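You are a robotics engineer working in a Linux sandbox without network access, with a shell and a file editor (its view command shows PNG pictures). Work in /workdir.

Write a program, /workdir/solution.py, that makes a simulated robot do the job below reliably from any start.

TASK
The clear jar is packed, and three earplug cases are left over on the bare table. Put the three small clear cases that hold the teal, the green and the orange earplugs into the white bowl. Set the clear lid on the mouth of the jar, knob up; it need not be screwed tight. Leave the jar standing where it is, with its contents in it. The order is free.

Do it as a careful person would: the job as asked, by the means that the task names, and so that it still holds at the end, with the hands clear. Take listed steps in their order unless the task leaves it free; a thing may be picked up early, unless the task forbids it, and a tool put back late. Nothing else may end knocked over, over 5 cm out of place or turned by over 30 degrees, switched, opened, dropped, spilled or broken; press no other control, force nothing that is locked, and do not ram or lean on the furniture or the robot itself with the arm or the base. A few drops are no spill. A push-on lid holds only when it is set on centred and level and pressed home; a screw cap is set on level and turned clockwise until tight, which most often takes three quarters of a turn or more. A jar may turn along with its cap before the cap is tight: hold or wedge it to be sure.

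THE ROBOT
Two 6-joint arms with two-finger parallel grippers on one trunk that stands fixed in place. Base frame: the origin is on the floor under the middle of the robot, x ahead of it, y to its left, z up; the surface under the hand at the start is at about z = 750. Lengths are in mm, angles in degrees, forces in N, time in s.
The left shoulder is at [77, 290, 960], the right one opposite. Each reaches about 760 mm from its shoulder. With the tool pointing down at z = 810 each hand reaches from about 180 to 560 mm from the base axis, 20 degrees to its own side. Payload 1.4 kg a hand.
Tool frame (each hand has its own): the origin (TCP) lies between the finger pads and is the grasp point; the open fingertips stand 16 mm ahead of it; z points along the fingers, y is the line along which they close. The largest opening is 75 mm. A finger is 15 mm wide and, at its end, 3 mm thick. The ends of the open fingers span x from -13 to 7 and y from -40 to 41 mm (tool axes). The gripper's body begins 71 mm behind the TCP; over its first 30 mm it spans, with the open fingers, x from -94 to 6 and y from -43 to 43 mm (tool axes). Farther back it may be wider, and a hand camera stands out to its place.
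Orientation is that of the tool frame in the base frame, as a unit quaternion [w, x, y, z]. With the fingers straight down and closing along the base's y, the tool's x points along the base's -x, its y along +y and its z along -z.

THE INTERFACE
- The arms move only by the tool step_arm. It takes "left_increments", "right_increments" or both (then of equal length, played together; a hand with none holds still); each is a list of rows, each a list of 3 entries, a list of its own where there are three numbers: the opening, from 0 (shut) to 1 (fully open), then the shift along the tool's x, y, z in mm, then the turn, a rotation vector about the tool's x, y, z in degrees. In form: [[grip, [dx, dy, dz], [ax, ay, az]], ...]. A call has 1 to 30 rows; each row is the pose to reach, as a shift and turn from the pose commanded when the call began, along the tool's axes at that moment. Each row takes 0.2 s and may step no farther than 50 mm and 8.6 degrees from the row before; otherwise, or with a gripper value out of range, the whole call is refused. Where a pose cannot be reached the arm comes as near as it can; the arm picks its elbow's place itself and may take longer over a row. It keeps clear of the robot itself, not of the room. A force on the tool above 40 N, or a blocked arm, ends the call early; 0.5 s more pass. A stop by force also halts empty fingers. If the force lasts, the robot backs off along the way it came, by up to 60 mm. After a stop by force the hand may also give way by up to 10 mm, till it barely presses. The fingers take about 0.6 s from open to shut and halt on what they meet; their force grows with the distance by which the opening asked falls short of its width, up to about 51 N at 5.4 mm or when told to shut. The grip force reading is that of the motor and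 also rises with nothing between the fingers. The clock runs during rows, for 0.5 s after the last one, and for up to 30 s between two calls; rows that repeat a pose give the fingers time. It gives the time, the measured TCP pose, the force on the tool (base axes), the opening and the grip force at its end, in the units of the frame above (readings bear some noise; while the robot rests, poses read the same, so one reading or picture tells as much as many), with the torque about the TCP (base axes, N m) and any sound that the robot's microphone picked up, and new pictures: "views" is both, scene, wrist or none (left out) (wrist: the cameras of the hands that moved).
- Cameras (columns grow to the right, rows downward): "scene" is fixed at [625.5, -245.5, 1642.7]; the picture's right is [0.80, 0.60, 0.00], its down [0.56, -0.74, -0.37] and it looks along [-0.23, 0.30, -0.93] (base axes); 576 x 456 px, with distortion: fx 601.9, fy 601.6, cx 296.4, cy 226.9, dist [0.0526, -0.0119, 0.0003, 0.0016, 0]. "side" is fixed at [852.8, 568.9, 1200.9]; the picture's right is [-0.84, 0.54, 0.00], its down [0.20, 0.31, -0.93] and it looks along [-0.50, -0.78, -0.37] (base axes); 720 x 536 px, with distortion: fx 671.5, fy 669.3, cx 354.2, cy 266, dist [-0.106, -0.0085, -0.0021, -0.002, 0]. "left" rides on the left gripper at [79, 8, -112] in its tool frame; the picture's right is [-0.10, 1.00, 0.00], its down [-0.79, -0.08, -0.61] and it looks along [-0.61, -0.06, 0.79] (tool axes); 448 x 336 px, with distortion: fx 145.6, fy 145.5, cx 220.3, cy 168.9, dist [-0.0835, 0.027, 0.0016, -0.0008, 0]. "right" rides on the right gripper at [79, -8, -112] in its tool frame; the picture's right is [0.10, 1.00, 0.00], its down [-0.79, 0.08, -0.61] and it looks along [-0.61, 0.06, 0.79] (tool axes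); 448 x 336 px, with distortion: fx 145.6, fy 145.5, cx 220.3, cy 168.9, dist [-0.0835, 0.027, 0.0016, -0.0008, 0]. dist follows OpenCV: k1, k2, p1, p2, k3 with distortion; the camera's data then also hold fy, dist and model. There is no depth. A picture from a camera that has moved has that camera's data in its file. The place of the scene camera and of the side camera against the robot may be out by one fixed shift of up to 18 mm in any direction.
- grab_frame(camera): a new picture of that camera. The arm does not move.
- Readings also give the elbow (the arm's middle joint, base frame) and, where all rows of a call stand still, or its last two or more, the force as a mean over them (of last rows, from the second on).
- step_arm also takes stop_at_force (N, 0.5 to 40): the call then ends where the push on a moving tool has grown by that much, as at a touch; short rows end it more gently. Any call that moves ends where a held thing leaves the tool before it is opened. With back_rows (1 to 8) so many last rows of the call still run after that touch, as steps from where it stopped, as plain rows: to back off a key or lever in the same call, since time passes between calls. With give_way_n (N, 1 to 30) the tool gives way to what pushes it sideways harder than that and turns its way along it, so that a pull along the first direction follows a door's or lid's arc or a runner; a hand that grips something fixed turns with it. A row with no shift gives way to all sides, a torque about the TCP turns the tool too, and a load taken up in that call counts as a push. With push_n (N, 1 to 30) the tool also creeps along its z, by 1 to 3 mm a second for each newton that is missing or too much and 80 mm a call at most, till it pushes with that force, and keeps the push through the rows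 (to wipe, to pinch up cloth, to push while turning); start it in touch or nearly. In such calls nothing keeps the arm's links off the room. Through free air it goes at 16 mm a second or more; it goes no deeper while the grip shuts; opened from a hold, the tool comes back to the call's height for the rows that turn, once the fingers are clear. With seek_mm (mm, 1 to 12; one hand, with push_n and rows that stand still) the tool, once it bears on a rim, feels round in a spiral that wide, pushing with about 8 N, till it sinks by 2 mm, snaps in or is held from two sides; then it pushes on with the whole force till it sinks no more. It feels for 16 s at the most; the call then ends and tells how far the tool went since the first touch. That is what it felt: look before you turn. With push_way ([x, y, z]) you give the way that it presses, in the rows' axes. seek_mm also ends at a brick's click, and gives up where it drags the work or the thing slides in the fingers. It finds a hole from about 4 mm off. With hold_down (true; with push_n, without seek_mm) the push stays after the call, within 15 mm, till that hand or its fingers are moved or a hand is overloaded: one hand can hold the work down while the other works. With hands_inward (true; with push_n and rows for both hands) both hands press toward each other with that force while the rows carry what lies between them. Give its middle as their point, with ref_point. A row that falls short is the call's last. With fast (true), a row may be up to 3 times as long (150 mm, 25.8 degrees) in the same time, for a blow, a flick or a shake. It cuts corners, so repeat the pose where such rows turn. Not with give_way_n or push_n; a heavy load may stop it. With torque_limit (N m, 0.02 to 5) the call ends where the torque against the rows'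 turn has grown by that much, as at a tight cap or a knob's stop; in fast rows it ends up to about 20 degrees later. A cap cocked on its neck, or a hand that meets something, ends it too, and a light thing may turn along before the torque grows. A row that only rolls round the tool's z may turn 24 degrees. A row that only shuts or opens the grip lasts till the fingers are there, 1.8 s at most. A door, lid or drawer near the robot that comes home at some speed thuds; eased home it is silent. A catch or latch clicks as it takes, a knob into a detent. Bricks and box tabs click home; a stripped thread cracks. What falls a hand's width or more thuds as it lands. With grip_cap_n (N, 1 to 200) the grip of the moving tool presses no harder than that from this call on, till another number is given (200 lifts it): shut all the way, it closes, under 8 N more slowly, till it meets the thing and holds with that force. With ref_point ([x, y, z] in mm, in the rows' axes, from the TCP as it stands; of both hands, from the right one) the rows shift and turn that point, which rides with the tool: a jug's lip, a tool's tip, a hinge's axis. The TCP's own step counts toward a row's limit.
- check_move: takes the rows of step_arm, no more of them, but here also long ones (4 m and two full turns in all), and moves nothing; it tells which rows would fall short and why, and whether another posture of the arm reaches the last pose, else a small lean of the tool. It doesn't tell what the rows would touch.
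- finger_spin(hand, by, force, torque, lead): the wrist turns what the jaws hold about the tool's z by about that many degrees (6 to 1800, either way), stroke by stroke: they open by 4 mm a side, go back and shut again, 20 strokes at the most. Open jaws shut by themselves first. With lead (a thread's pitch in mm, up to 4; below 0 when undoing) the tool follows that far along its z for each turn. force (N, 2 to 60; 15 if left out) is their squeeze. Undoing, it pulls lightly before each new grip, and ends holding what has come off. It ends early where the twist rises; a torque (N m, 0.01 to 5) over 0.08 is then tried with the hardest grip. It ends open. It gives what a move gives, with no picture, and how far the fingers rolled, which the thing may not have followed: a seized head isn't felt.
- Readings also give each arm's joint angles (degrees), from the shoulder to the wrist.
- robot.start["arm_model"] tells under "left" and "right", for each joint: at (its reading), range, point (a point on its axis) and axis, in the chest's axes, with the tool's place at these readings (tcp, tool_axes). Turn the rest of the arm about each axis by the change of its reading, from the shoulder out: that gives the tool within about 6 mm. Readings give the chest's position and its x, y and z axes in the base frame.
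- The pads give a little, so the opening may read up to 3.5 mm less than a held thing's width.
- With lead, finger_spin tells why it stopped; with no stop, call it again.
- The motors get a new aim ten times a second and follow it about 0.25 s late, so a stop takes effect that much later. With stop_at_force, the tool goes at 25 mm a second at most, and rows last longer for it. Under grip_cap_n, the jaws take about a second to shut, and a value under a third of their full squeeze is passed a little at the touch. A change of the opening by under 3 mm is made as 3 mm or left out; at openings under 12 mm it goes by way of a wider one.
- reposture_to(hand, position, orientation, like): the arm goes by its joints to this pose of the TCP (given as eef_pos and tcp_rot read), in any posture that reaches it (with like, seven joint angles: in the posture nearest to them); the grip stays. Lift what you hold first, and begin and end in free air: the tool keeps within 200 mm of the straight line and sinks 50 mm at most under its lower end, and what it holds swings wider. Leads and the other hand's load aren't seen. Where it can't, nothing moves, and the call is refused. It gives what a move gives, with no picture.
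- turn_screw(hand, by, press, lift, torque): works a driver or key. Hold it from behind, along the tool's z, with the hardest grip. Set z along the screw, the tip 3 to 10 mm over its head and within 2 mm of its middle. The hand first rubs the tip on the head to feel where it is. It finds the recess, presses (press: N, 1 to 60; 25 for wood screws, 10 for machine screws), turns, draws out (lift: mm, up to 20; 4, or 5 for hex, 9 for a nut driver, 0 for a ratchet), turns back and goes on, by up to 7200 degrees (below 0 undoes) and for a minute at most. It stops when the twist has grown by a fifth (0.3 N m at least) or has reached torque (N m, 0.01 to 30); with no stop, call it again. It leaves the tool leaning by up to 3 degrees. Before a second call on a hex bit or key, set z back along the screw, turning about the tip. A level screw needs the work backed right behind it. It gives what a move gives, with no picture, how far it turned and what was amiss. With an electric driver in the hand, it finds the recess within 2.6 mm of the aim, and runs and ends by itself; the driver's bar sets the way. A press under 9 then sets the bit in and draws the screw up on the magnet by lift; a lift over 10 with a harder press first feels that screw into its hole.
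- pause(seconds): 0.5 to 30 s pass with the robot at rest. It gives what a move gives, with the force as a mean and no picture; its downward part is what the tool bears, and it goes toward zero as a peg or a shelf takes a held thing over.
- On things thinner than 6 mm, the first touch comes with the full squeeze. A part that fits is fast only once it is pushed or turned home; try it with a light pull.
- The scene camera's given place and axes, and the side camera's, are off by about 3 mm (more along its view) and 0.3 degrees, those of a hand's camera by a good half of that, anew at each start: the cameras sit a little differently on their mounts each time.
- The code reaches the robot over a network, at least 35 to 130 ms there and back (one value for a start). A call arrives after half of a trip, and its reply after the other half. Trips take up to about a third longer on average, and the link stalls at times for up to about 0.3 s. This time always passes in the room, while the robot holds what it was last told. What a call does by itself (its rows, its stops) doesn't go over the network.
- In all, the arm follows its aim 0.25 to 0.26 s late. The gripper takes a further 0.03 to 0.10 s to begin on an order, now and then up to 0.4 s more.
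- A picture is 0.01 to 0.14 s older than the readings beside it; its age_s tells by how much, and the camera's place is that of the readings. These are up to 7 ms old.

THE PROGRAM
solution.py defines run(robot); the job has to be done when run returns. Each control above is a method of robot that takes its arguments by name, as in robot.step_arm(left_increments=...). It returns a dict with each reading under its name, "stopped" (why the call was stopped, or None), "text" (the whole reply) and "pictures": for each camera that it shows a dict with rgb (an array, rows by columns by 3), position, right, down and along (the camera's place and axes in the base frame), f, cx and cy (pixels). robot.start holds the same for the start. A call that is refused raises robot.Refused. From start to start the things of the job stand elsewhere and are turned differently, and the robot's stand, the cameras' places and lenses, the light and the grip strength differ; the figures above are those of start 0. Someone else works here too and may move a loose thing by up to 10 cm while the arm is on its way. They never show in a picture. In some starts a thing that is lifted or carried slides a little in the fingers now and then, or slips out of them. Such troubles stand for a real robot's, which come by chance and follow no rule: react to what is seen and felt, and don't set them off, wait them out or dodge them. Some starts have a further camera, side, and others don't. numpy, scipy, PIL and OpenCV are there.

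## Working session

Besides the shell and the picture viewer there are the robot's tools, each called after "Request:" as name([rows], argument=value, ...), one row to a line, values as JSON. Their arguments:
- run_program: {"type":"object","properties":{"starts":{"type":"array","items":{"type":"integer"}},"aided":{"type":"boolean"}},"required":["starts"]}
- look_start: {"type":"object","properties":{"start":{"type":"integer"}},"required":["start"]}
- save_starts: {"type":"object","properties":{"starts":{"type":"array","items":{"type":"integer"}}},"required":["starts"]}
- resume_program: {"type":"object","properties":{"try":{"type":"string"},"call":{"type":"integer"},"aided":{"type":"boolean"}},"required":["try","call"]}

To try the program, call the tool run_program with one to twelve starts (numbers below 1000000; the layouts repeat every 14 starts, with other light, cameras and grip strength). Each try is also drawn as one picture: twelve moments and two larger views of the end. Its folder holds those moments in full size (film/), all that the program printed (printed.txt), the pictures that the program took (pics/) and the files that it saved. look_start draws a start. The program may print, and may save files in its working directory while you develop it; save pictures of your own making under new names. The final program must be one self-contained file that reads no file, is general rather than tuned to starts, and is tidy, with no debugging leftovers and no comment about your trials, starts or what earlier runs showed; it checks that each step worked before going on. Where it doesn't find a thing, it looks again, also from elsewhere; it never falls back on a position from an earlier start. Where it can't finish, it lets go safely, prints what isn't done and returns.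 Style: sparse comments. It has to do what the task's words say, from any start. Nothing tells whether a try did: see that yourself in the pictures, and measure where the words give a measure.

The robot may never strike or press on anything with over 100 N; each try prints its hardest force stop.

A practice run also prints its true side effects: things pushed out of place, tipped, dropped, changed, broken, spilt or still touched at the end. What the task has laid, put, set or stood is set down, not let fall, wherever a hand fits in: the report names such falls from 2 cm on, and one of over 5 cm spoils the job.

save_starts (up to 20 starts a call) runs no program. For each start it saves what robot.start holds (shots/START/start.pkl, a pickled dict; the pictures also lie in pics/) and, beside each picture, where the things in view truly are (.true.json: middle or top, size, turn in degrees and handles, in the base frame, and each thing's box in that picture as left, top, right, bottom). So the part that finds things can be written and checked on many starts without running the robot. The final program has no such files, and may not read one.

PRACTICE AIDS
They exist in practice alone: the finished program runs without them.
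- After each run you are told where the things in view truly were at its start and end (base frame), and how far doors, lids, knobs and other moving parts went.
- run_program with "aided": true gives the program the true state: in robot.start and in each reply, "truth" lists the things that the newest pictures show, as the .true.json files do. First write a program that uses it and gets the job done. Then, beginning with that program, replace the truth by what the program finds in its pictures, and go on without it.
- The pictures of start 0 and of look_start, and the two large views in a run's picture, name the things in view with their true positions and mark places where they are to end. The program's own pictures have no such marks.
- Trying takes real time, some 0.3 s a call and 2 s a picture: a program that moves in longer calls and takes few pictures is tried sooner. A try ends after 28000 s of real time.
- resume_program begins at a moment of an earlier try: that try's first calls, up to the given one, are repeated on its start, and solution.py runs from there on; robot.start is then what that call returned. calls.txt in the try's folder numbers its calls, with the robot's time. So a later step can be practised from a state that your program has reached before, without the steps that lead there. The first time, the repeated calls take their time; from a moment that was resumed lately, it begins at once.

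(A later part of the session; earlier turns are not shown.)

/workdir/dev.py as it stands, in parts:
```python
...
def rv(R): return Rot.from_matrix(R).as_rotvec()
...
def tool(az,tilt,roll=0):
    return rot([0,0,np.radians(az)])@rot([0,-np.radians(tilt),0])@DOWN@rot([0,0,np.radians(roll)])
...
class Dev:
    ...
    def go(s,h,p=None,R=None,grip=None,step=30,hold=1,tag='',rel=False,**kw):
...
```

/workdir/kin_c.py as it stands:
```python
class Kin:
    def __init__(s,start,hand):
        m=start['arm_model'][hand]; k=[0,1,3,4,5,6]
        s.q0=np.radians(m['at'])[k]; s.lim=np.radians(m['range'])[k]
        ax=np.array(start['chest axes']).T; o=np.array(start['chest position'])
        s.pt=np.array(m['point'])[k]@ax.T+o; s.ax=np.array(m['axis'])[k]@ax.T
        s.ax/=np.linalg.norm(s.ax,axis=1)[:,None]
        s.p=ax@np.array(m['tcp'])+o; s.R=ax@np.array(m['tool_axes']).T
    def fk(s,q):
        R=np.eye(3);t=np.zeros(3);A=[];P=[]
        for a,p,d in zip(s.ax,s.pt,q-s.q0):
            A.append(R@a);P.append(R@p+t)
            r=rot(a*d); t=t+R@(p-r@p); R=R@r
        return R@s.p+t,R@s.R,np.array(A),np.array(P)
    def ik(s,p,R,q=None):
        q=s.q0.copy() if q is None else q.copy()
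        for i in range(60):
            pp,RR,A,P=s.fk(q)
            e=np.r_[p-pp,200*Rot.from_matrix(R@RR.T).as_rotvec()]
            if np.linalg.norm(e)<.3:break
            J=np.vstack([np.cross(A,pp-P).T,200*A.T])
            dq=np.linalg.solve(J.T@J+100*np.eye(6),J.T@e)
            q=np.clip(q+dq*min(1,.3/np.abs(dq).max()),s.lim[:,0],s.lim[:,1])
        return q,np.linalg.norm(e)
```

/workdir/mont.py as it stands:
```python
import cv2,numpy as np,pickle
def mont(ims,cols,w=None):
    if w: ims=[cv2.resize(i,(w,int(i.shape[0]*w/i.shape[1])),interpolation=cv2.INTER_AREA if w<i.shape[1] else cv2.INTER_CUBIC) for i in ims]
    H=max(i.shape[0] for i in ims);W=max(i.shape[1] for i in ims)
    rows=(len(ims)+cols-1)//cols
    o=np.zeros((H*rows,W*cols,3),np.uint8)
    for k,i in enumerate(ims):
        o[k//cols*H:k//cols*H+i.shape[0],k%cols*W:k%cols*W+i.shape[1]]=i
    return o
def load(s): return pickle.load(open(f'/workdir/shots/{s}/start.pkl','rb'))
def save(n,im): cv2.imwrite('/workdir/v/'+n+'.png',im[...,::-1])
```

Request:
run_program(starts=[0,2,3,5,8,10], aided=true)

```text
start 0: the program ran to its end; ended at 71 s after 58 calls; force stops 0; side effects: none; picture: runs/003_start0/film.png
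truly, at the start (base frame, mm): earplug case middle [456.0, 34.0, 755.0], turned -19.0 degrees; bowl middle [654.0, -113.0, 773.0], turned 10.0 degrees; earplug case middle [459.0, -67.0, 755.0], turned 125.0 degrees; earplug case middle [374.0, 14.0, 755.0], turned -106.0 degrees; jar lid middle [460.0, 120.0, 772.0], turned 180.0 degrees; knobbed jar middle [620.0, 53.0, 800.0], turned -12.0 degrees; case lid middle [374.0, 14.0, 765.0], turned to -0.0 degrees (shut 0.0, open 170.0); earplug middle [375.0, 21.0, 757.0], turned 167.0 degrees; earplug middle [373.0, 7.0, 757.0], turned -13.0 degrees; case lid middle [456.0, 34.0, 765.0], turned to -0.0 degrees (shut 0.0, open 170.0); earplug middle [449.0, 35.0, 757.0], turned -106.0 degrees; case lid middle [459.0, -67.0, 765.0], turned to -0.0 degrees (shut 0.0, open 170.0); earplug middle [462.0, 32.0, 757.0], turned 74.0 degrees; earplug middle [455.0, -62.0, 757.0], turned -142.0 degrees; earplug middle [464.0, -72.0, 757.0], turned 38.0 degrees; earplug middle [613.0, 54.0, 777.0]
truly, at the end (base frame, mm): earplug case middle [456.0, 34.0, 755.0], turned -19.0 degrees; bowl middle [654.0, -113.0, 773.0], turned 10.0 degrees; earplug case middle [459.0, -67.0, 755.0], turned 125.0 degrees; earplug case middle [374.0, 14.0, 755.0], turned -106.0 degrees; jar lid middle [460.0, 120.0, 772.0], turned 180.0 degrees; knobbed jar middle [620.0, 53.0, 800.0], turned -12.0 degrees; case lid middle [620.0, 53.0, 785.0], turned to -0.0 degrees (shut 0.0, open 170.0); earplug middle [613.0, 54.0, 777.0]; earplug middle [628.0, 52.0, 777.0]; stock case middle [620.0, 53.0, 775.0], turned -12.0 degrees; case lid middle [620.0, 53.0, 767.0], turned to -0.0 degrees (shut 0.0, open 170.0); earplug middle [613.0, 53.0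, 759.0], turned -99.0 degrees; earplug middle [627.0, 52.0, 759.0], turned 81.0 degrees; stock case middle [620.0, 53.0, 757.0], turned -12.0 degrees; case lid middle [456.0, 34.0, 765.0], turned to -0.0 degrees (shut 0.0, open 170.0); earplug middle [462.0, 32.0, 757.0], turned 74.0 degrees
truly, parts that move: case lid turns from 0 (shut) to 170 (open) degrees: -0 at the start, -0 to -0 on the way, -0 at the end; case lid turns from 0 (shut) to 170 (open) degrees: -0 at the start, -0 to -0 on the way, -0 at the end; case lid turns from 0 (shut) to 170 (open) degrees: -0 at the start, -0 to -0 on the way, -0 at the end; case lid turns from 0 (shut) to 170 (open) degrees: -0 at the start, -0 to -0 on the way, -0 at the end; case lid turns from 0 (shut) to 170 (open) degrees: -0 at the start, -0 to -0 on the way, -0 at the end

start 2: the program ran to its end; ended at 68 s after 56 calls; force stops 0; side effects: none; picture: runs/003_start2/film.png
truly, at the start (base frame, mm): earplug case middle [433.0, 63.0, 755.0], turned -107.0 degrees; bowl middle [699.0, -96.0, 773.0], turned 78.0 degrees; earplug case middle [456.0, -27.0, 755.0], turned 80.0 degrees; earplug case middle [324.0, 80.0, 755.0], turned -1.0 degrees; jar lid middle [460.0, 170.0, 772.0], turned 180.0 degrees; knobbed jar middle [618.0, 105.0, 800.0], turned 28.0 degrees; case lid middle [324.0, 80.0, 765.0], turned to -0.0 degrees (shut 0.0, open 170.0); earplug middle [317.0, 79.0, 757.0], turned -88.0 degrees; earplug middle [331.0, 81.0, 757.0], turned 92.0 degrees; case lid middle [433.0, 63.0, 765.0], turned to -0.0 degrees (shut 0.0, open 170.0); earplug middle [434.0, 70.0, 757.0], turned 166.0 degrees; earplug middle [432.0, 57.0, 757.0], turned -14.0 degrees; case lid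 middle [456.0, -27.0, 765.0], turned to -0.0 degrees (shut 0.0, open 170.0); earplug middle [456.0, -20.0, 757.0], turned 173.0 degrees; earplug middle [456.0, -34.0, 757.0], turned -7.0 degrees; earplug middle [612.0, 101.0, 777.0]
truly, at the end (base frame, mm): earplug case middle [433.0, 63.0, 755.0], turned -107.0 degrees; bowl middle [699.0, -96.0, 773.0], turned 78.0 degrees; earplug case middle [456.0, -27.0, 755.0], turned 80.0 degrees; earplug case middle [324.0, 80.0, 755.0], turned -1.0 degrees; jar lid middle [460.0, 170.0, 772.0], turned 180.0 degrees; knobbed jar middle [618.0, 105.0, 800.0], turned 28.0 degrees; case lid middle [618.0, 105.0, 785.0], turned to -0.0 degrees (shut 0.0, open 170.0); earplug middle [612.0, 101.0, 777.0]; earplug middle [624.0, 109.0, 777.0]; stock case middle [618.0, 105.0, 775.0], turned 28.0 degrees; case lid middle [618.0, 105.0, 767.0], turned to -0.0 degrees (shut 0.0, open 170.0); earplug middle [612.0, 101.0, 759.0], turned -59.0 degrees; earplug middle [624.0, 109.0, 759.0], turned 121.0 degrees; stock case middle [618.0, 105.0, 757.0], turned 28.0 degrees; case lid middle [433.0, 63.0, 765.0], turned to -0.0 degrees (shut 0.0, open 170.0); earplug middle [434.0, 70.0, 757.0], turned 166.0 degrees
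truly, parts that move: case lid turns from 0 (shut) to 170 (open) degrees: -0 at the start, -0 to -0 on the way, -0 at the end; case lid turns from 0 (shut) to 170 (open) degrees: -0 at the start, -0 to -0 on the way, -0 at the end; case lid turns from 0 (shut) to 170 (open) degrees: -0 at the start, -0 to -0 on the way, -0 at the end; case lid turns from 0 (shut) to 170 (open) degrees: -0 at the start, -0 to -0 on the way, -0 at the end; case lid turns from 0 (shut) to 170 (open) degrees: -0 at the start, -0 to -0 on the way, -0 at the end

start 3: the program ran to its end; ended at 70 s after 52 calls; force stops 0; side effects: none; picture: runs/003_start3/film.png
truly, at the start (base frame, mm): earplug case middle [446.0, 13.0, 755.0], turned -128.0 degrees; bowl middle [554.0, -122.0, 773.0], turned -27.0 degrees; earplug case middle [389.0, -81.0, 755.0], turned 13.0 degrees; earplug case middle [313.0, -22.0, 755.0], turned 153.0 degrees; jar lid middle [410.0, 120.0, 772.0], turned 180.0 degrees; knobbed jar middle [542.0, 69.0, 800.0], turned 6.0 degrees; case lid middle [389.0, -81.0, 765.0], turned to -0.0 degrees (shut 0.0, open 170.0); case lid middle [313.0, -22.0, 765.0], turned to -0.0 degrees (shut 0.0, open 170.0); earplug middle [382.0, -84.0, 757.0], turned -74.0 degrees; earplug middle [319.0, -24.0, 757.0], turned 66.0 degrees; earplug middle [395.0, -79.0, 757.0], turned 106.0 degrees; earplug middle [307.0, -20.0, 757.0], turned -114.0 degrees; case lid middle [446.0, 13.0, 765.0], turned to -0.0 degrees (shut 0.0, open 170.0); earplug middle [442.0, 7.0, 757.0], turned -34.0 degrees; earplug middle [449.0, 19.0, 757.0], turned 145.0 degrees; earplug middle [535.0, 67.0, 777.0]
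truly, at the end (base frame, mm): earplug case middle [446.0, 13.0, 755.0], turned -128.0 degrees; bowl middle [554.0, -122.0, 773.0], turned -27.0 degrees; earplug case middle [389.0, -81.0, 755.0], turned 13.0 degrees; earplug case middle [313.0, -22.0, 755.0], turned 153.0 degrees; jar lid middle [410.0, 120.0, 772.0], turned 180.0 degrees; knobbed jar middle [542.0, 69.0, 800.0], turned 6.0 degrees; case lid middle [542.0, 69.0, 785.0], turned to -0.0 degrees (shut 0.0, open 170.0); earplug middle [549.0, 71.0, 777.0]; earplug middle [535.0, 67.0, 777.0]; stock case middle [542.0, 69.0, 775.0], turned 6.0 degrees; case lid middle [542.0, 69.0, 767.0], turned to -0.0 degrees (shut 0.0, open 170.0); earplug middle [535.0, 67.0, 759.0], turned -81.0 degrees; earplug middle [549.0, 70.0, 759.0], turned 99.0 degrees; stock case middle [542.0, 69.0, 757.0], turned 6.0 degrees; case lid middle [446.0, 13.0, 765.0], turned to -0.0 degrees (shut 0.0, open 170.0); earplug middle [449.0, 19.0, 757.0], turned 145.0 degrees
truly, parts that move: case lid turns from 0 (shut) to 170 (open) degrees: -0 at the start, -0 to -0 on the way, -0 at the end; case lid turns from 0 (shut) to 170 (open) degrees: -0 at the start, -0 to -0 on the way, -0 at the end; case lid turns from 0 (shut) to 170 (open) degrees: -0 at the start, -0 to -0 on the way, -0 at the end; case lid turns from 0 (shut) to 170 (open) degrees: -0 at the start, -0 to -0 on the way, -0 at the end; case lid turns from 0 (shut) to 170 (open) degrees: -0 at the start, -0 to -0 on the way, -0 at the end

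start 5: the program ran to its end; ended at 72 s after 54 calls; force stops 0; side effects: none; picture: runs/003_start5/film.png
truly, at the start (base frame, mm): earplug case middle [360.0, -28.0, 755.0], turned 21.0 degrees; bowl middle [510.0, -187.0, 773.0], turned -110.0 degrees; earplug case middle [318.0, -110.0, 755.0], turned -134.0 degrees; earplug case middle [250.0, -30.0, 755.0], turned 104.0 degrees; jar lid middle [360.0, 70.0, 772.0], turned 180.0 degrees; knobbed jar middle [529.0, 30.0, 800.0], turned 60.0 degrees; case lid middle [250.0, -30.0, 765.0], turned to -0.0 degrees (shut 0.0, open 170.0); earplug middle [248.0, -24.0, 757.0], turned -163.0 degrees; case lid middle [318.0, -110.0, 765.0], turned to -0.0 degrees (shut 0.0, open 170.0); earplug middle [252.0, -36.0, 757.0], turned 17.0 degrees; earplug middle [314.0, -115.0, 757.0], turned -41.0 degrees; case lid middle [360.0, -28.0, 765.0], turned to -0.0 degrees (shut 0.0, open 170.0); earplug middle [322.0, -105.0, 757.0], turned 139.0 degrees; earplug middle [354.0, -32.0, 757.0], turned -66.0 degrees; earplug middle [366.0, -25.0, 757.0], turned 114.0 degrees; case lid middle [529.0, 30.0, 785.0], turned to -0.0 degrees (shut 0.0, open 170.0)
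truly, at the end (base frame, mm): earplug case middle [360.0, -28.0, 755.0], turned 21.0 degrees; bowl middle [510.0, -187.0, 773.0], turned -110.0 degrees; earplug case middle [318.0, -110.0, 755.0], turned -134.0 degrees; earplug case middle [250.0, -30.0, 755.0], turned 104.0 degrees; jar lid middle [360.0, 70.0, 772.0], turned 180.0 degrees; knobbed jar middle [529.0, 30.0, 800.0], turned 60.0 degrees; case lid middle [529.0, 30.0, 785.0], turned to -0.0 degrees (shut 0.0, open 170.0); earplug middle [526.0, 23.0, 777.0]; earplug middle [532.0, 37.0, 777.0]; stock case middle [529.0, 30.0, 775.0], turned 59.0 degrees; case lid middle [529.0, 30.0, 767.0], turned to -0.0 degrees (shut 0.0, open 170.0); earplug middle [526.0, 23.0, 759.0], turned -27.0 degrees; earplug middle [532.0, 36.0, 759.0], turned 153.0 degrees; stock case middle [529.0, 30.0, 757.0], turned 60.0 degrees; case lid middle [360.0, -28.0, 765.0], turned to -0.0 degrees (shut 0.0, open 170.0); earplug middle [366.0, -25.0, 757.0], turned 114.0 degrees
truly, parts that move: case lid turns from 0 (shut) to 170 (open) degrees: -0 at the start, -0 to -0 on the way, -0 at the end; case lid turns from 0 (shut) to 170 (open) degrees: -0 at the start, -0 to -0 on the way, -0 at the end; case lid turns from 0 (shut) to 170 (open) degrees: -0 at the start, -0 to -0 on the way, -0 at the end; case lid turns from 0 (shut) to 170 (open) degrees: -0 at the start, -0 to -0 on the way, -0 at the end; case lid turns from 0 (shut) to 170 (open) degrees: -0 at the start, -0 to -0 on the way, -0 at the end; case lid turns from 0 (shut) to 170 (open) degrees: -0 at the start, -0 to -0 on the way, -0 at the end

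start 8: the program ran to its end; ended at 65 s after 48 calls; force stops 0; side effects: none; picture: runs/003_start8/film.png
truly, at the start (base frame, mm): earplug case middle [447.0, 79.0, 755.0], turned 120.0 degrees; bowl middle [553.0, -31.0, 773.0], turned -178.0 degrees; earplug case middle [435.0, -33.0, 755.0], turned -115.0 degrees; earplug case middle [318.0, 46.0, 755.0], turned 163.0 degrees; jar lid middle [410.0, 170.0, 772.0], turned 180.0 degrees; knobbed jar middle [579.0, 150.0, 800.0], turned 95.0 degrees; case lid middle [318.0, 46.0, 765.0], turned to -0.0 degrees (shut 0.0, open 170.0); earplug middle [311.0, 47.0, 757.0], turned -104.0 degrees; earplug middle [325.0, 45.0, 757.0], turned 76.0 degrees; case lid middle [435.0, -33.0, 765.0], turned to -0.0 degrees (shut 0.0, open 170.0); case lid middle [447.0, 79.0, 765.0], turned to -0.0 degrees (shut 0.0, open 170.0); earplug middle [433.0, -40.0, 757.0], turned -22.0 degrees; earplug middle [443.0, 84.0, 757.0], turned -147.0 degrees; earplug middle [437.0, -27.0, 757.0], turned 158.0 degrees; earplug middle [452.0, 73.0, 757.0], turned 33.0 degrees; case lid middle [579.0, 150.0, 785.0], turned to -0.0 degrees (shut 0.0, open 170.0)
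truly, at the end (base frame, mm): earplug case middle [447.0, 79.0, 755.0], turned 120.0 degrees; bowl middle [553.0, -31.0, 773.0], turned -178.0 degrees; earplug case middle [435.0, -33.0, 755.0], turned -115.0 degrees; earplug case middle [318.0, 46.0, 755.0], turned 163.0 degrees; jar lid middle [410.0, 170.0, 772.0], turned 180.0 degrees; knobbed jar middle [579.0, 150.0, 800.0], turned 95.0 degrees; case lid middle [579.0, 150.0, 785.0], turned to -0.0 degrees (shut 0.0, open 170.0); earplug middle [577.0, 157.0, 777.0]; earplug middle [580.0, 142.0, 777.0]; stock case middle [579.0, 150.0, 775.0], turned 95.0 degrees; case lid middle [579.0, 150.0, 767.0], turned to -0.0 degrees (shut 0.0, open 170.0); earplug middle [578.0, 156.0, 759.0], turned -172.0 degrees; earplug middle [581.0, 143.0, 759.0], turned 8.0 degrees; stock case middle [579.0, 150.0, 757.0], turned 95.0 degrees; case lid middle [447.0, 79.0, 765.0], turned to -0.0 degrees (shut 0.0, open 170.0); earplug middle [443.0, 84.0, 757.0], turned -147.0 degrees
truly, parts that move: case lid turns from 0 (shut) to 170 (open) degrees: -0 at the start, -0 to -0 on the way, -0 at the end; case lid turns from 0 (shut) to 170 (open) degrees: -0 at the start, -0 to -0 on the way, -0 at the end; case lid turns from 0 (shut) to 170 (open) degrees: -0 at the start, -0 to -0 on the way, -0 at the end; case lid turns from 0 (shut) to 170 (open) degrees: -0 at the start, -0 to -0 on the way, -0 at the end; case lid turns from 0 (shut) to 170 (open) degrees: -0 at the start, -0 to -0 on the way, -0 at the end

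start 10: the program ran to its end; ended at 72 s after 56 calls; force stops 0; side effects: none; picture: runs/003_start10/film.png
truly, at the start (base frame, mm): earplug case middle [382.0, 102.0, 755.0], turned 88.0 degrees; bowl middle [603.0, -133.0, 773.0], turned 93.0 degrees; earplug case middle [409.0, -27.0, 755.0], turned 141.0 degrees; earplug case middle [333.0, 45.0, 755.0], turned -153.0 degrees; jar lid middle [460.0, 170.0, 772.0], turned 180.0 degrees; knobbed jar middle [612.0, 197.0, 800.0], turned -121.0 degrees; case lid middle [382.0, 102.0, 765.0], turned to -0.0 degrees (shut 0.0, open 170.0); case lid middle [333.0, 45.0, 765.0], turned to -0.0 degrees (shut 0.0, open 170.0); earplug middle [382.0, 108.0, 757.0], turned -179.0 degrees; earplug middle [383.0, 95.0, 757.0], turned 1.0 degrees; earplug middle [339.0, 49.0, 757.0], turned 120.0 degrees; earplug middle [327.0, 41.0, 757.0], turned -60.0 degrees; case lid middle [409.0, -27.0, 765.0], turned to -0.0 degrees (shut 0.0, open 170.0); earplug middle [403.0, -24.0, 757.0], turned -126.0 degrees; earplug middle [415.0, -31.0, 757.0], turned 55.0 degrees; case lid middle [612.0, 197.0, 785.0], turned to -0.0 degrees (shut 0.0, open 170.0)
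truly, at the end (base frame, mm): earplug case middle [382.0, 102.0, 755.0], turned 88.0 degrees; bowl middle [603.0, -133.0, 773.0], turned 93.0 degrees; earplug case middle [409.0, -27.0, 755.0], turned 141.0 degrees; earplug case middle [333.0, 45.0, 755.0], turned -153.0 degrees; jar lid middle [460.0, 170.0, 772.0], turned 180.0 degrees; knobbed jar middle [612.0, 197.0, 800.0], turned -121.0 degrees; case lid middle [612.0, 197.0, 785.0], turned to -0.0 degrees (shut 0.0, open 170.0); earplug middle [615.0, 204.0, 777.0]; earplug middle [609.0, 190.0, 777.0]; stock case middle [612.0, 197.0, 775.0], turned -121.0 degrees; case lid middle [612.0, 197.0, 767.0], turned to -0.0 degrees (shut 0.0, open 170.0); earplug middle [615.0, 203.0, 759.0], turned 152.0 degrees; earplug middle [609.0, 190.0, 759.0], turned -28.0 degrees; stock case middle [612.0, 197.0, 757.0], turned -121.0 degrees; zip bag of cases middle [816.0, 133.0, 758.0]; case lid middle [382.0, 102.0, 765.0], turned to -0.0 degrees (shut 0.0, open 170.0)
truly, parts that move: case lid turns from 0 (shut) to 170 (open) degrees: -0 at the start, -0 to -0 on the way, -0 at the end; case lid turns from 0 (shut) to 170 (open) degrees: -0 at the start, -0 to -0 on the way, -0 at the end; case lid turns from 0 (shut) to 170 (open) degrees: -0 at the start, -0 to -0 on the way, -0 at the end; case lid turns from 0 (shut) to 170 (open) degrees: -0 at the start, -0 to -0 on the way, -0 at the end; case lid turns from 0 (shut) to 170 (open) degrees: -0 at the start, -0 to -0 on the way, -0 at the end
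```

```bash
cd /workdir; grep -A1 -E "^(jar_|lid_lo)" runs/003_start0/out.txt runs/003_start2/out.txt -h | grep err | cut -c1-150; for s in 3 5 8 10; do grep err runs/003_start$s/out.txt | cut -c1-30 | tr -d '\n' | sed 's/   err//g; s/ e[^]]*\]/]/g' | cut -c1-700; echo; done; python3 -c "
from mont import *
out=[]
for s in (0,2,5):
    st,P=pickle.load(open(f'runs/003_start{s}/pics.pkl','rb'))
    g=lambda tag,c:[r['pictures'][c]['rgb'] for t,cc,r in P if t==tag and cc==c]
    out+=[g('case_hi','right')[0],g('case_lo','right')[0],g('case_lo','right')[-1],g('bowl','right')[0]]
out=[(255*(i/255.)**.7).astype(np.uint8) for i in out]
save('a',mont(out,4))
st,P=pickle.load(open(f'runs/003_start2/pics.pkl','rb'));a=[r['pictures'][c]['rgb'] for t,c,r in P if c=='side']
st,P=pickle.load(open(f'runs/003_start8/pics.pkl','rb'));a+=[r['pictures'][c]['rgb'] for t,c,r in P if c=='side']
save('b',mont([(255*(i/255.)**.55).astype(np.uint8) for i in a],2))
"
```

```text
   err 0 [ 0.4  0.1 -1.2] e [0.05, 5.52, 6.72, -12.32, -0.0, -0.14] lag [0.15, 0.41, 0.42, -0.24, 0.06, -0.2]
   err 1 [-1.6  1.1 -1.8] e [0.03, -0.24, -0.02, 0.28, 0.01, -0.03] lag [0.18, -0.79, 0.3, -0.12, -0.04, -0.24]
   err 2 [-0.   0.6  0.8] e [0.04, -0.09, -0.12, -0.26, -0.01, -0.05] lag [0.23, -0.62, -0.28, -0.48, 0.06, 0.02]
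   err 0 [-1.1  2.  -3.5] e [-0.21, 43.33, -65.93, 21.96, -0.22, -0.09] lag [-0.05, 1.37, -2.37, 1.63, -0.12, 0.0]
   err 1 [ -5.8   1.8 -12.8] e [0.11, 1.0, -2.67, 1.76, -0.02, 0.2] lag [-0.01, 0.42, -0.05, 0.23, -0.14, 0.1]
   err 2 [-0.9  1.4 -5.7] e [-0.06, -0.97, 0.04, -1.51, 0.03, 0.05] lag [-0.05, -0.73, -0.93, 0.1, -0.11, 0.15]
   err 3 [-0.3 -0.3  3.6] e [0.06, -0.18, -0.66, 0.21, -0.09, -0.02] lag [0.09, -0.68, -0.25, 0.11, -0.2, 0.03]
   err 0 [-2.1  0.8 -4.5] e [-0.02, -0.44, 10.62, -9.91, 0.04, -0.08] lag [0.07, -0.66, -0.43, -0.05, -0.16, -0.1]
   err 1 [-2.2  0.5 -4.6] e [-0.01, 0.1, -0.97, 0.39, -0.01, 0.02] lag [0.06, 0.59, -1.07, 0.42, -0.17, -0.08]
   err 2 [ 0.6 -0.5  2.8] e [-0.04, -0.03, -0.71, 0.15, -0.0, -0.01] lag [0.02, 0.61, -0.58, 0.22, -0.07, -0.09]
   err 3 [ 0.1  0.5 -2.5] e [0.0, 0.12, 0.26, -0.1, 0.1, 0.05] lag [0.02, 0.44, 0.25, -0.08, 0.12, -0.04]
   err 0 [-0.6  0.7 -1.4] e [0.19, 5.2, 6.96, -12.49, 0.13, -0.13] lag [0.24, 0.49, 0.58, -0.86, 0.17, -0.12]
   err 1 [-1.7 -0.1 -1. ] e [0.08, -0.26, 0.26, -0.49, 0.04, 0.01] lag [0.12, -0.63, 0.22, -0.69, 0.11, -0.1]
   err 2 [-2.1  1.2 -1.2] e [-0.12, 0.07, -0.35, 0.18, -0.12, -0.1] lag [0.0, 0.68, -0.54, 0.06, -0.07, -0.21]
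   err 3 [-0.1 -0.4  0.2] e [0.09, 0.04, -0.13, -0.4, 0.04, 0.01] lag [0.04, 0.71, -0.37, -0.41, -0.12, -0.09]
   err 0 [-0.5  3.  -0.6] e [1.54, 42.59, -63.78, 20.3, 0.95, 1.39] lag [0.48, 1.17, -1.38, 0.85, 0.42, 0.5]
   err 1 [-0.2  0.1 -0.6] e [0.32, 0.6, -1.22, 0.61, 0.31, 0.42] lag [0.51, 1.12, -1.3, 0.77, 0.55, 0.41]
   err 0 [-2.5 -1.7 -2.4] e [0.06, -0.61, 10.07, -9.44, 0.15, -0.14] lag [0.26, -0.85, 0.34, -0.82, 0.32, -0.1]
   err 1 [ 0.   0.6 -1.4] e [-0.18, -0.15, -0.03, -0.4, 0.2, -0.07] lag [-0.06, -0.98, 0.32, -0.71, 0.22, -0.16]
   err 2 [ 0.8 -0.1 -0.4] e [0.01, -0.14, 0.01, -0.03, -0.15, 0.02] lag [-0.04, -1.03, 0.14, -0.23, -0.01, -0.15]
 0 [-18.7 -28.7   8.6]]]]]]]]]]]]]]]]]]]]]]]]]] e [-

 0 [-1.7 -0.1 -3. ]]]]]]]]]]]]]]]]]]]]]]]]]]] e [-

 0 [-30.7 -44.6  -8.5]]]]]]]]]]]]]]]]]]]]]] e [0

 0 [-17.  -40.6  -4.6]]]]]]]]]]]]]]]]]]]]]]]]]]]]] e [-
```

View /workdir/v/a.png

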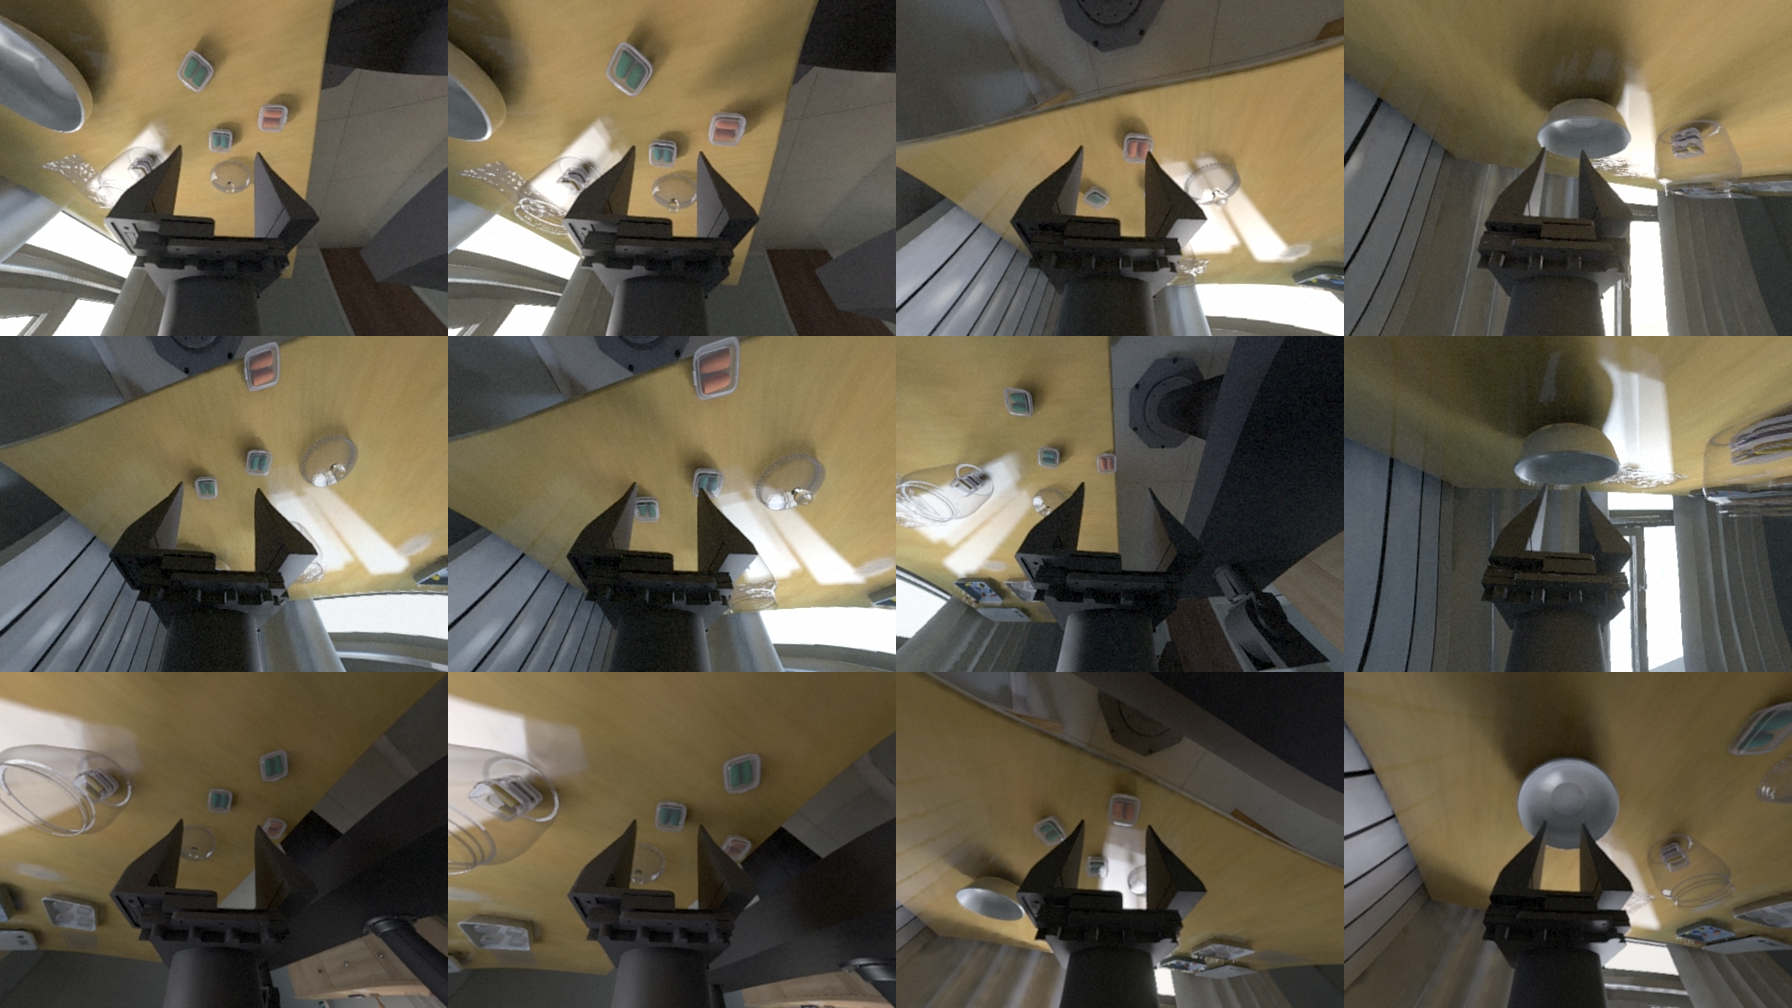

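View /workdir/v/b.png

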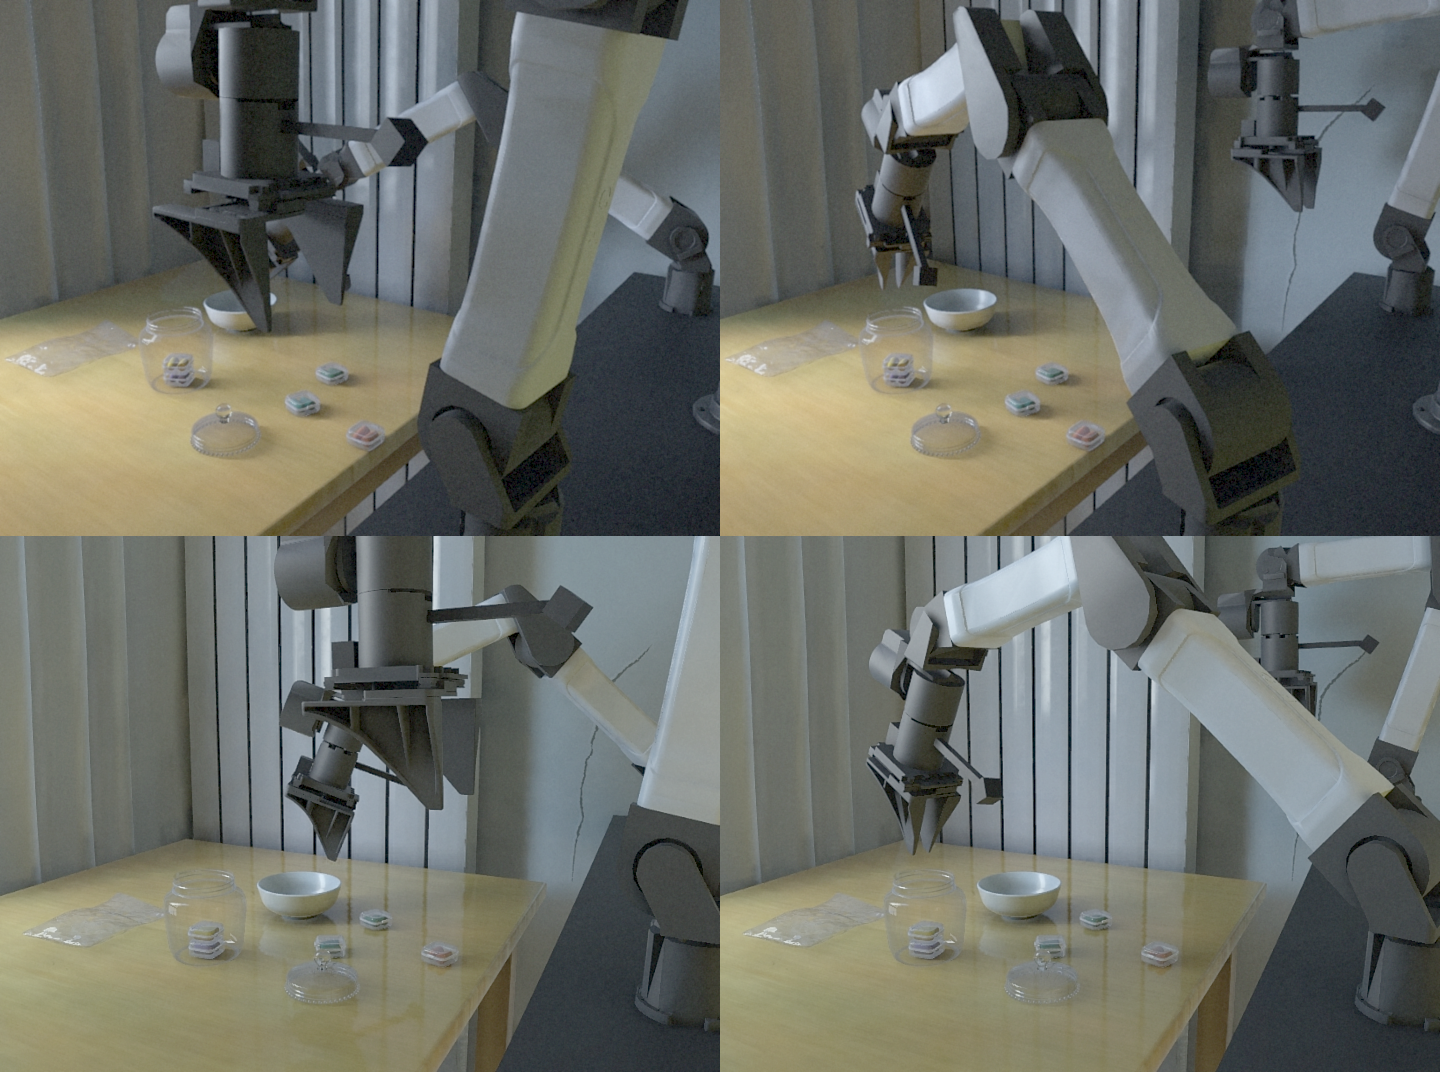

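```bash
cd /workdir; for s in 8 2; do grep -v "^park" runs/003_start$s/out.txt | sed 's/ F \[/ F[/; s/open.*stop/stop/' | cut -c1-175 | head -$((s==8?14:30)) | tail -14; echo; done; python3 -c "
import pickle
st,P=pickle.load(open('runs/003_start8/pics.pkl','rb'))
print(P[1][2]['text'])"
```

```text
over right t 8.0 goal [447.  79. 930.] meas [429.6  45.  936.6] meas-cmd [-17.4 -34.    6.6] [ 0.8  0.1 -3.7] F[-2.1, -3.9, -0.3] stop None
case_hi right t 9.7 goal [439.4  72.8 859.5] meas [416.3  34.4 861.5] meas-cmd [-23.1 -38.4   2. ] [-0.6  1.6 -3.8] F[6.6, 5.6, -0.3] stop None
   err 0 [-30.7 -44.6  -8.5] e [1.67, 5.74, 5.09, -11.32, 0.11, -2.08] lag [1.66, 17.7, -33.27, 14.0, 0.14, -2.3]
over right t 11.3 goal [447.  79. 930.] meas [421.7  40.  932.4] meas-cmd [-25.3 -39.    2.4] [-0.7  1.6 -3.4] F[-2.2, -2.5, -2.5] stop None
over right t 13.9 goal [435. -33. 930.] meas [404.  -70.6 932.7] meas-cmd [-31.  -37.6   2.7] [-1.3  1.5 -2.7] F[5.5, 3.8, 0.9] stop None
case_hi right t 15.6 goal [435.8 -31.  865.9] meas [405.  -69.  875.9] meas-cmd [-30.8 -38.   10. ] [-0.6  0.5 -3. ] F[2.1, 1.9, 0.7] stop None
   err 0 [-30.  -36.    5.9] e [2.14, 12.44, -7.85, -6.51, -0.41, -0.52] lag [2.22, 13.01, -20.91, 6.99, -0.32, -0.82]
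case_lo right t 17.4 goal [435.5 -31.2 805.9] meas [404.9 -68.6 820.5] meas-cmd [-30.6 -37.4  14.6] [-0.4  0.2 -3. ] F[-0.4, 0.4, 1.2] stop None
   err 0 [-30.1 -35.6  10.5] e [2.14, 14.92, -11.57, -4.08, -0.11, -0.63] lag [2.22, 12.33, -19.33, 6.69, -0.22, -0.82]
case_lo right t 18.6 goal [432.4 -33.1 806.3] meas [400.  -70.6 818.3] meas-cmd [-32.4 -37.5  12. ] [-0.7  0.4 -3.4] F[-3.3, -1.2, 1.0] stop None
   err 1 [-35.  -37.6   8.3] e [2.09, 11.56, -18.76, 6.77, -0.1, -0.68] lag [2.11, 12.14, -19.47, 6.57, -0.32, -1.29]
case_lo right t 19.9 goal [422.6 -20.5 806.4] meas [391.4 -58.  818.9] meas-cmd [-31.2 -37.5  12.5] [-0.4  0.6 -3.6] F[0.2, -0.3, 0.0] stop None
   err 2 [-43.6 -25.    8.9] e [1.98, 11.56, -19.41, 6.44, -0.14, -0.56] lag [2.09, 12.24, -19.55, 6.68, -0.06, -1.55]
case_lo right t 21.1 goal [423.2 -21.6 806.1] meas [391.5 -58.3 818.7] meas-cmd [-31.7 -36.7  12.6] [-0.1  0.8 -3.7] F[0.8, -0.2, 1.0] stop None

   err 0 [-23.8   3.5   9.4] e [-1.48, 12.56, -11.18, 1.34, 0.32, -2.85] lag [-1.7, 11.85, -19.52, 10.95, 0.52, -3.08]
case_lo right t 21.3 goal [462.9 -40.9 805.7] meas [439.  -37.2 814. ] meas-cmd [-23.9   3.7   8.3] [ 2.  -2.  -1.2] F[-4.5, -2.0, 0.5] stop None
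   err 1 [-17.  -10.2   4. ] e [-1.55, 11.26, -19.22, 10.6, 0.39, -2.92] lag [-1.46, 11.35, -19.72, 10.95, 0.71, -2.68]
case_lo right t 22.4 goal [454.9 -28.9 805.6] meas [432.6 -26.9 813.6] meas-cmd [-22.3   2.    8. ] [ 2.1 -1.9 -1.5] F[-5.1, -3.4, 0.7] stop None
   err 2 [-23.4   0.1   3.6] e [0.24, 10.78, -19.6, 10.83, 0.19, -2.51] lag [-1.26, 11.15, -19.53, 11.06, 0.7, -2.78]
case_lo right t 23.6 goal [461.1 -38.2 805.6] meas [437.4 -33.8 814. ] meas-cmd [-23.7   4.4   8.4] [ 1.8 -2.  -1.1] F[-2.3, -0.9, -0.3] stop None
   err 3 [-18.6  -6.8   4. ] e [-1.33, 10.57, -19.28, 10.74, 0.0, -2.58] lag [-1.6, 11.05, -19.23, 10.65, 0.61, -2.58]
over right t 25.4 goal [456. -27. 930.] meas [453.7 -12.9 936.3] meas-cmd [-2.3 14.1  6.3] [ 5.6 -8.3 -1.2] F[-9.6, -7.3, -6.6] stop None
over right t 29.2 goal [324.  80. 930.] meas [306.2  94.6 928.7] meas-cmd [-17.8  14.6  -1.3] [ 4.6 -3.  -1.6] F[0.6, 0.4, -2.3] stop None
case_hi right t 30.0 goal [324.   78.7 863. ] meas [299.   82.6 914.6] meas-cmd [-25.    3.9  51.6] [ 1.7 -1.7 -1.6] F[-0.8, -3.6, -0.7] stop None
   err 0 [-25.    2.6  44.6] e [-2.63, 5.1, 4.43, -4.05, -0.47, -4.21] lag [-2.82, 6.35, 0.2, -4.07, -0.62, -4.4]
case_lo right t 30.8 goal [323.4  77.8 803. ] meas [298.7  82.4 915.1] meas-cmd [-24.7   4.6 112.1] [ 1.7 -1.7 -1.6] F[0.7, 3.2, -0.1] stop None
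   err 0 [-25.3   2.4 105.1] e [-2.69, 6.58, 11.64, -16.59, -0.5, -4.28] lag [-2.82, 7.35, 11.97, -17.04, -0.62, -4.4]
case_lo right t 31.9 goal [322.2  78.6 802.8] meas [299.4  83.7 917.1] meas-cmd [-22.8   5.1 114.3] [ 1.9 -2.3 -1.5] F[-1.3, -2.6, -1.2] stop None

clock: 9.7
left_eef_pos: [240.9, 279.9, 1001.0]
left_tcp_rot: [0.002, -0.001, 1.0, -0.001]
left_wrist_force: [1.8, -0.6, 1.2]
left_mean force: [2.37, -0.78, 1.39]
left_ft_torque: [0.05, -0.06, 0.03]
left_opening: 74.9
left_grip_force: 0.1
left_joint angles: [5.1, -10.1, 0.0, 109.0, 80.9, 90.0, 5.2]
left_elbow: [34.1, 301.9, 1220.0]
right_eef_pos: [416.3, 34.4, 861.5]
right_tcp_rot: [0.096, -0.226, 0.968, 0.055]
right_wrist_force: [6.6, 5.6, -0.3]
right_mean force: [7.98, 6.79, 0.27]
right_ft_torque: [0.01, 0.05, -0.09]
right_opening: 74.9
right_grip_force: 0.1
right_joint angles: [41.7, 51.2, 0.0, 57.2, 58.9, 89.7, 15.5]
right_elbow: [228.1, -150.0, 1126.1]
right joints allow a turn about the tool's z of: [100.0, -130.0]
chest position: [0.0, 0.2, 960.1]
chest axes: [[1.0, 0.0, 0.0], [0.0, 1.0, 0.0], [0.0, 0.0, 1.0]]
```

```bash
cd /workdir; cat > e3.py <<'E'
def run(robot):
    D=Dev(robot);K={h:Kin(robot.start,h) for h in('left','right')}
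    D.go('right',[240,-280,1000],tool(0,0),tag='park',views='none')
    D.go('left',[240,280,1000],tool(0,0),tag='park',views='none')
    first=True
    for h,p in (('right',(324,80)),('right',(250,-30)),('right',(263,45)),('right',(230,-100)),('left',(263,45))):
      for roll in(-100,-70,-35,0,35,70,100):
        d=np.array(p)-K[h].pt[0][:2];az=np.degrees(np.arctan2(d[1],d[0]))
        R=tool(az,0,roll);p0,R0=D.cmd[h]
        rows=[[1.,list(R0.T@(np.array([*p,z])-p0)),list(np.degrees(rv(R0.T@R)))] for z in(930,850,765)]
        t=time.time();r=robot.check_move(**{h+'_increments':rows})
        if first: print(r,time.time()-t);first=False
        print(h,p,roll,round(az),r['text'][:260].replace('\n',' | '))
E
cat dev.py kin_c.py e3.py > solution.py
```

```text
(no output)
```

Request:
run_program(starts=[2])

```text
start 2: the program ran to its end; ended at 6 s after 37 calls; force stops 0; side effects: none; picture: runs/004_start2/film.png
truly, at the start (base frame, mm): earplug case middle [433.0, 63.0, 755.0], turned -107.0 degrees; bowl middle [699.0, -96.0, 773.0], turned 78.0 degrees; earplug case middle [456.0, -27.0, 755.0], turned 80.0 degrees; earplug case middle [324.0, 80.0, 755.0], turned -1.0 degrees; jar lid middle [460.0, 170.0, 772.0], turned 180.0 degrees; knobbed jar middle [618.0, 105.0, 800.0], turned 28.0 degrees; case lid middle [324.0, 80.0, 765.0], turned to -0.0 degrees (shut 0.0, open 170.0); earplug middle [317.0, 79.0, 757.0], turned -88.0 degrees; earplug middle [331.0, 81.0, 757.0], turned 92.0 degrees; case lid middle [433.0, 63.0, 765.0], turned to -0.0 degrees (shut 0.0, open 170.0); earplug middle [434.0, 70.0, 757.0], turned 166.0 degrees; earplug middle [432.0, 57.0, 757.0], turned -14.0 degrees; case lid middle [456.0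, -27.0, 765.0], turned to -0.0 degrees (shut 0.0, open 170.0); earplug middle [456.0, -20.0, 757.0], turned 173.0 degrees; earplug middle [456.0, -34.0, 757.0], turned -7.0 degrees; earplug middle [612.0, 101.0, 777.0]
truly, at the end (base frame, mm): earplug case middle [433.0, 63.0, 755.0], turned -107.0 degrees; bowl middle [699.0, -96.0, 773.0], turned 78.0 degrees; earplug case middle [456.0, -27.0, 755.0], turned 80.0 degrees; earplug case middle [324.0, 80.0, 755.0], turned -1.0 degrees; jar lid middle [460.0, 170.0, 772.0], turned 180.0 degrees; knobbed jar middle [618.0, 105.0, 800.0], turned 28.0 degrees; case lid middle [324.0, 80.0, 765.0], turned to -0.0 degrees (shut 0.0, open 170.0); earplug middle [317.0, 79.0, 757.0], turned -88.0 degrees; earplug middle [331.0, 81.0, 757.0], turned 92.0 degrees; case lid middle [433.0, 63.0, 765.0], turned to -0.0 degrees (shut 0.0, open 170.0); earplug middle [434.0, 70.0, 757.0], turned 166.0 degrees; earplug middle [432.0, 57.0, 757.0], turned -14.0 degrees; earplug middle [456.0, -34.0, 757.0], turned -7.0 degrees; case lid middle [456.0, -27.0, 765.0], turned to -0.0 degrees (shut 0.0, open 170.0); earplug middle [456.0, -20.0, 757.0], turned 173.0 degrees
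truly, parts that move: case lid turns from 0 (shut) to 170 (open) degrees: -0 at the start, -0 to -0 on the way, -0 at the end; case lid turns from 0 (shut) to 170 (open) degrees: -0 at the start, -0 to -0 on the way, -0 at the end; case lid turns from 0 (shut) to 170 (open) degrees: -0 at the start, -0 to -0 on the way, -0 at the end

right (250, -30) -35 55 every row is in reach
right (250, -30) 0 55 every row is in reach
right (250, -30) 35 55 every row is in reach
right (250, -30) 70 55 every row is in reach
right (250, -30) 100 55 every row is in reach
right (263, 45) -100 60 right hand would fall short: row 3 (row 3: the arm would meet the robot's body; short by 44.0 mm and 0.0 degrees; no clear posture reaches the last pose from here; it does with the tool turned by [-6.0, 14.0, 0.0] degrees about the base axes)
right (263, 45) -70 60 right hand would fall short: row 3 (row 3: the arm would meet the robot's body; short by 44.0 mm and 0.0 degrees; no clear posture reaches the last pose from here; it does with the tool turned by [-10.0, 12.0, 0.0] degrees about the base axes)
right (263, 45) -35 60 every row is in reach
right (263, 45) 0 60 every row is in reach
right (263, 45) 35 60 every row is in reach
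right (263, 45) 70 60 every row is in reach
right (263, 45) 100 60 every row is in reach
right (230, -100) -100 50 right hand would fall short: row 3 (row 3: the arm would meet the robot's body; short by 61.0 mm and 0.0 degrees; no clear posture reaches the last pose from here; it does with the tool turned by [-8.0, 29.0, 0.0] degrees about the base axes)
right (230, -100) -70 50 right hand would fall short: row 3 (row 3: the arm would meet the robot's body; short by 67.0 mm and 0.0 degrees; no clear posture reaches the last pose from here; it does with the tool turned by [8.0, 29.0, 0.0] degrees about the base axes)
right (230, -100) -35 50 every row is in reach
right (230, -100) 0 50 every row is in reach
right (230, -100) 35 50 every row is in reach
right (230, -100) 70 50 every row is in reach
right (230, -100) 100 50 every row is in reach
left (263, 45) -100 -51 every row is in reach
left (263, 45) -70 -51 every row is in reach
left (263, 45) -35 -51 every row is in reach
left (263, 45) 0 -51 every row is in reach
left (263, 45) 35 -51 every row is in reach
left (263, 45) 70 -51 left hand would fall short: row 3 (row 3: the arm would meet the robot's body; short by 40.0 mm and 0.0 degrees; no clear posture reaches the last pose from here; it does with the tool turned by [8.0, 13.0, 0.0] degrees about the base axes)
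left (263, 45) 100 -51 left hand would fall short: row 3 (row 3: the arm would meet the robot's body; short by 44.0 mm and 0.0 degrees; no clear posture reaches the last pose from here; it does with the tool turned by [-7.0, 13.0, 0.0] degrees about the base axes)
```

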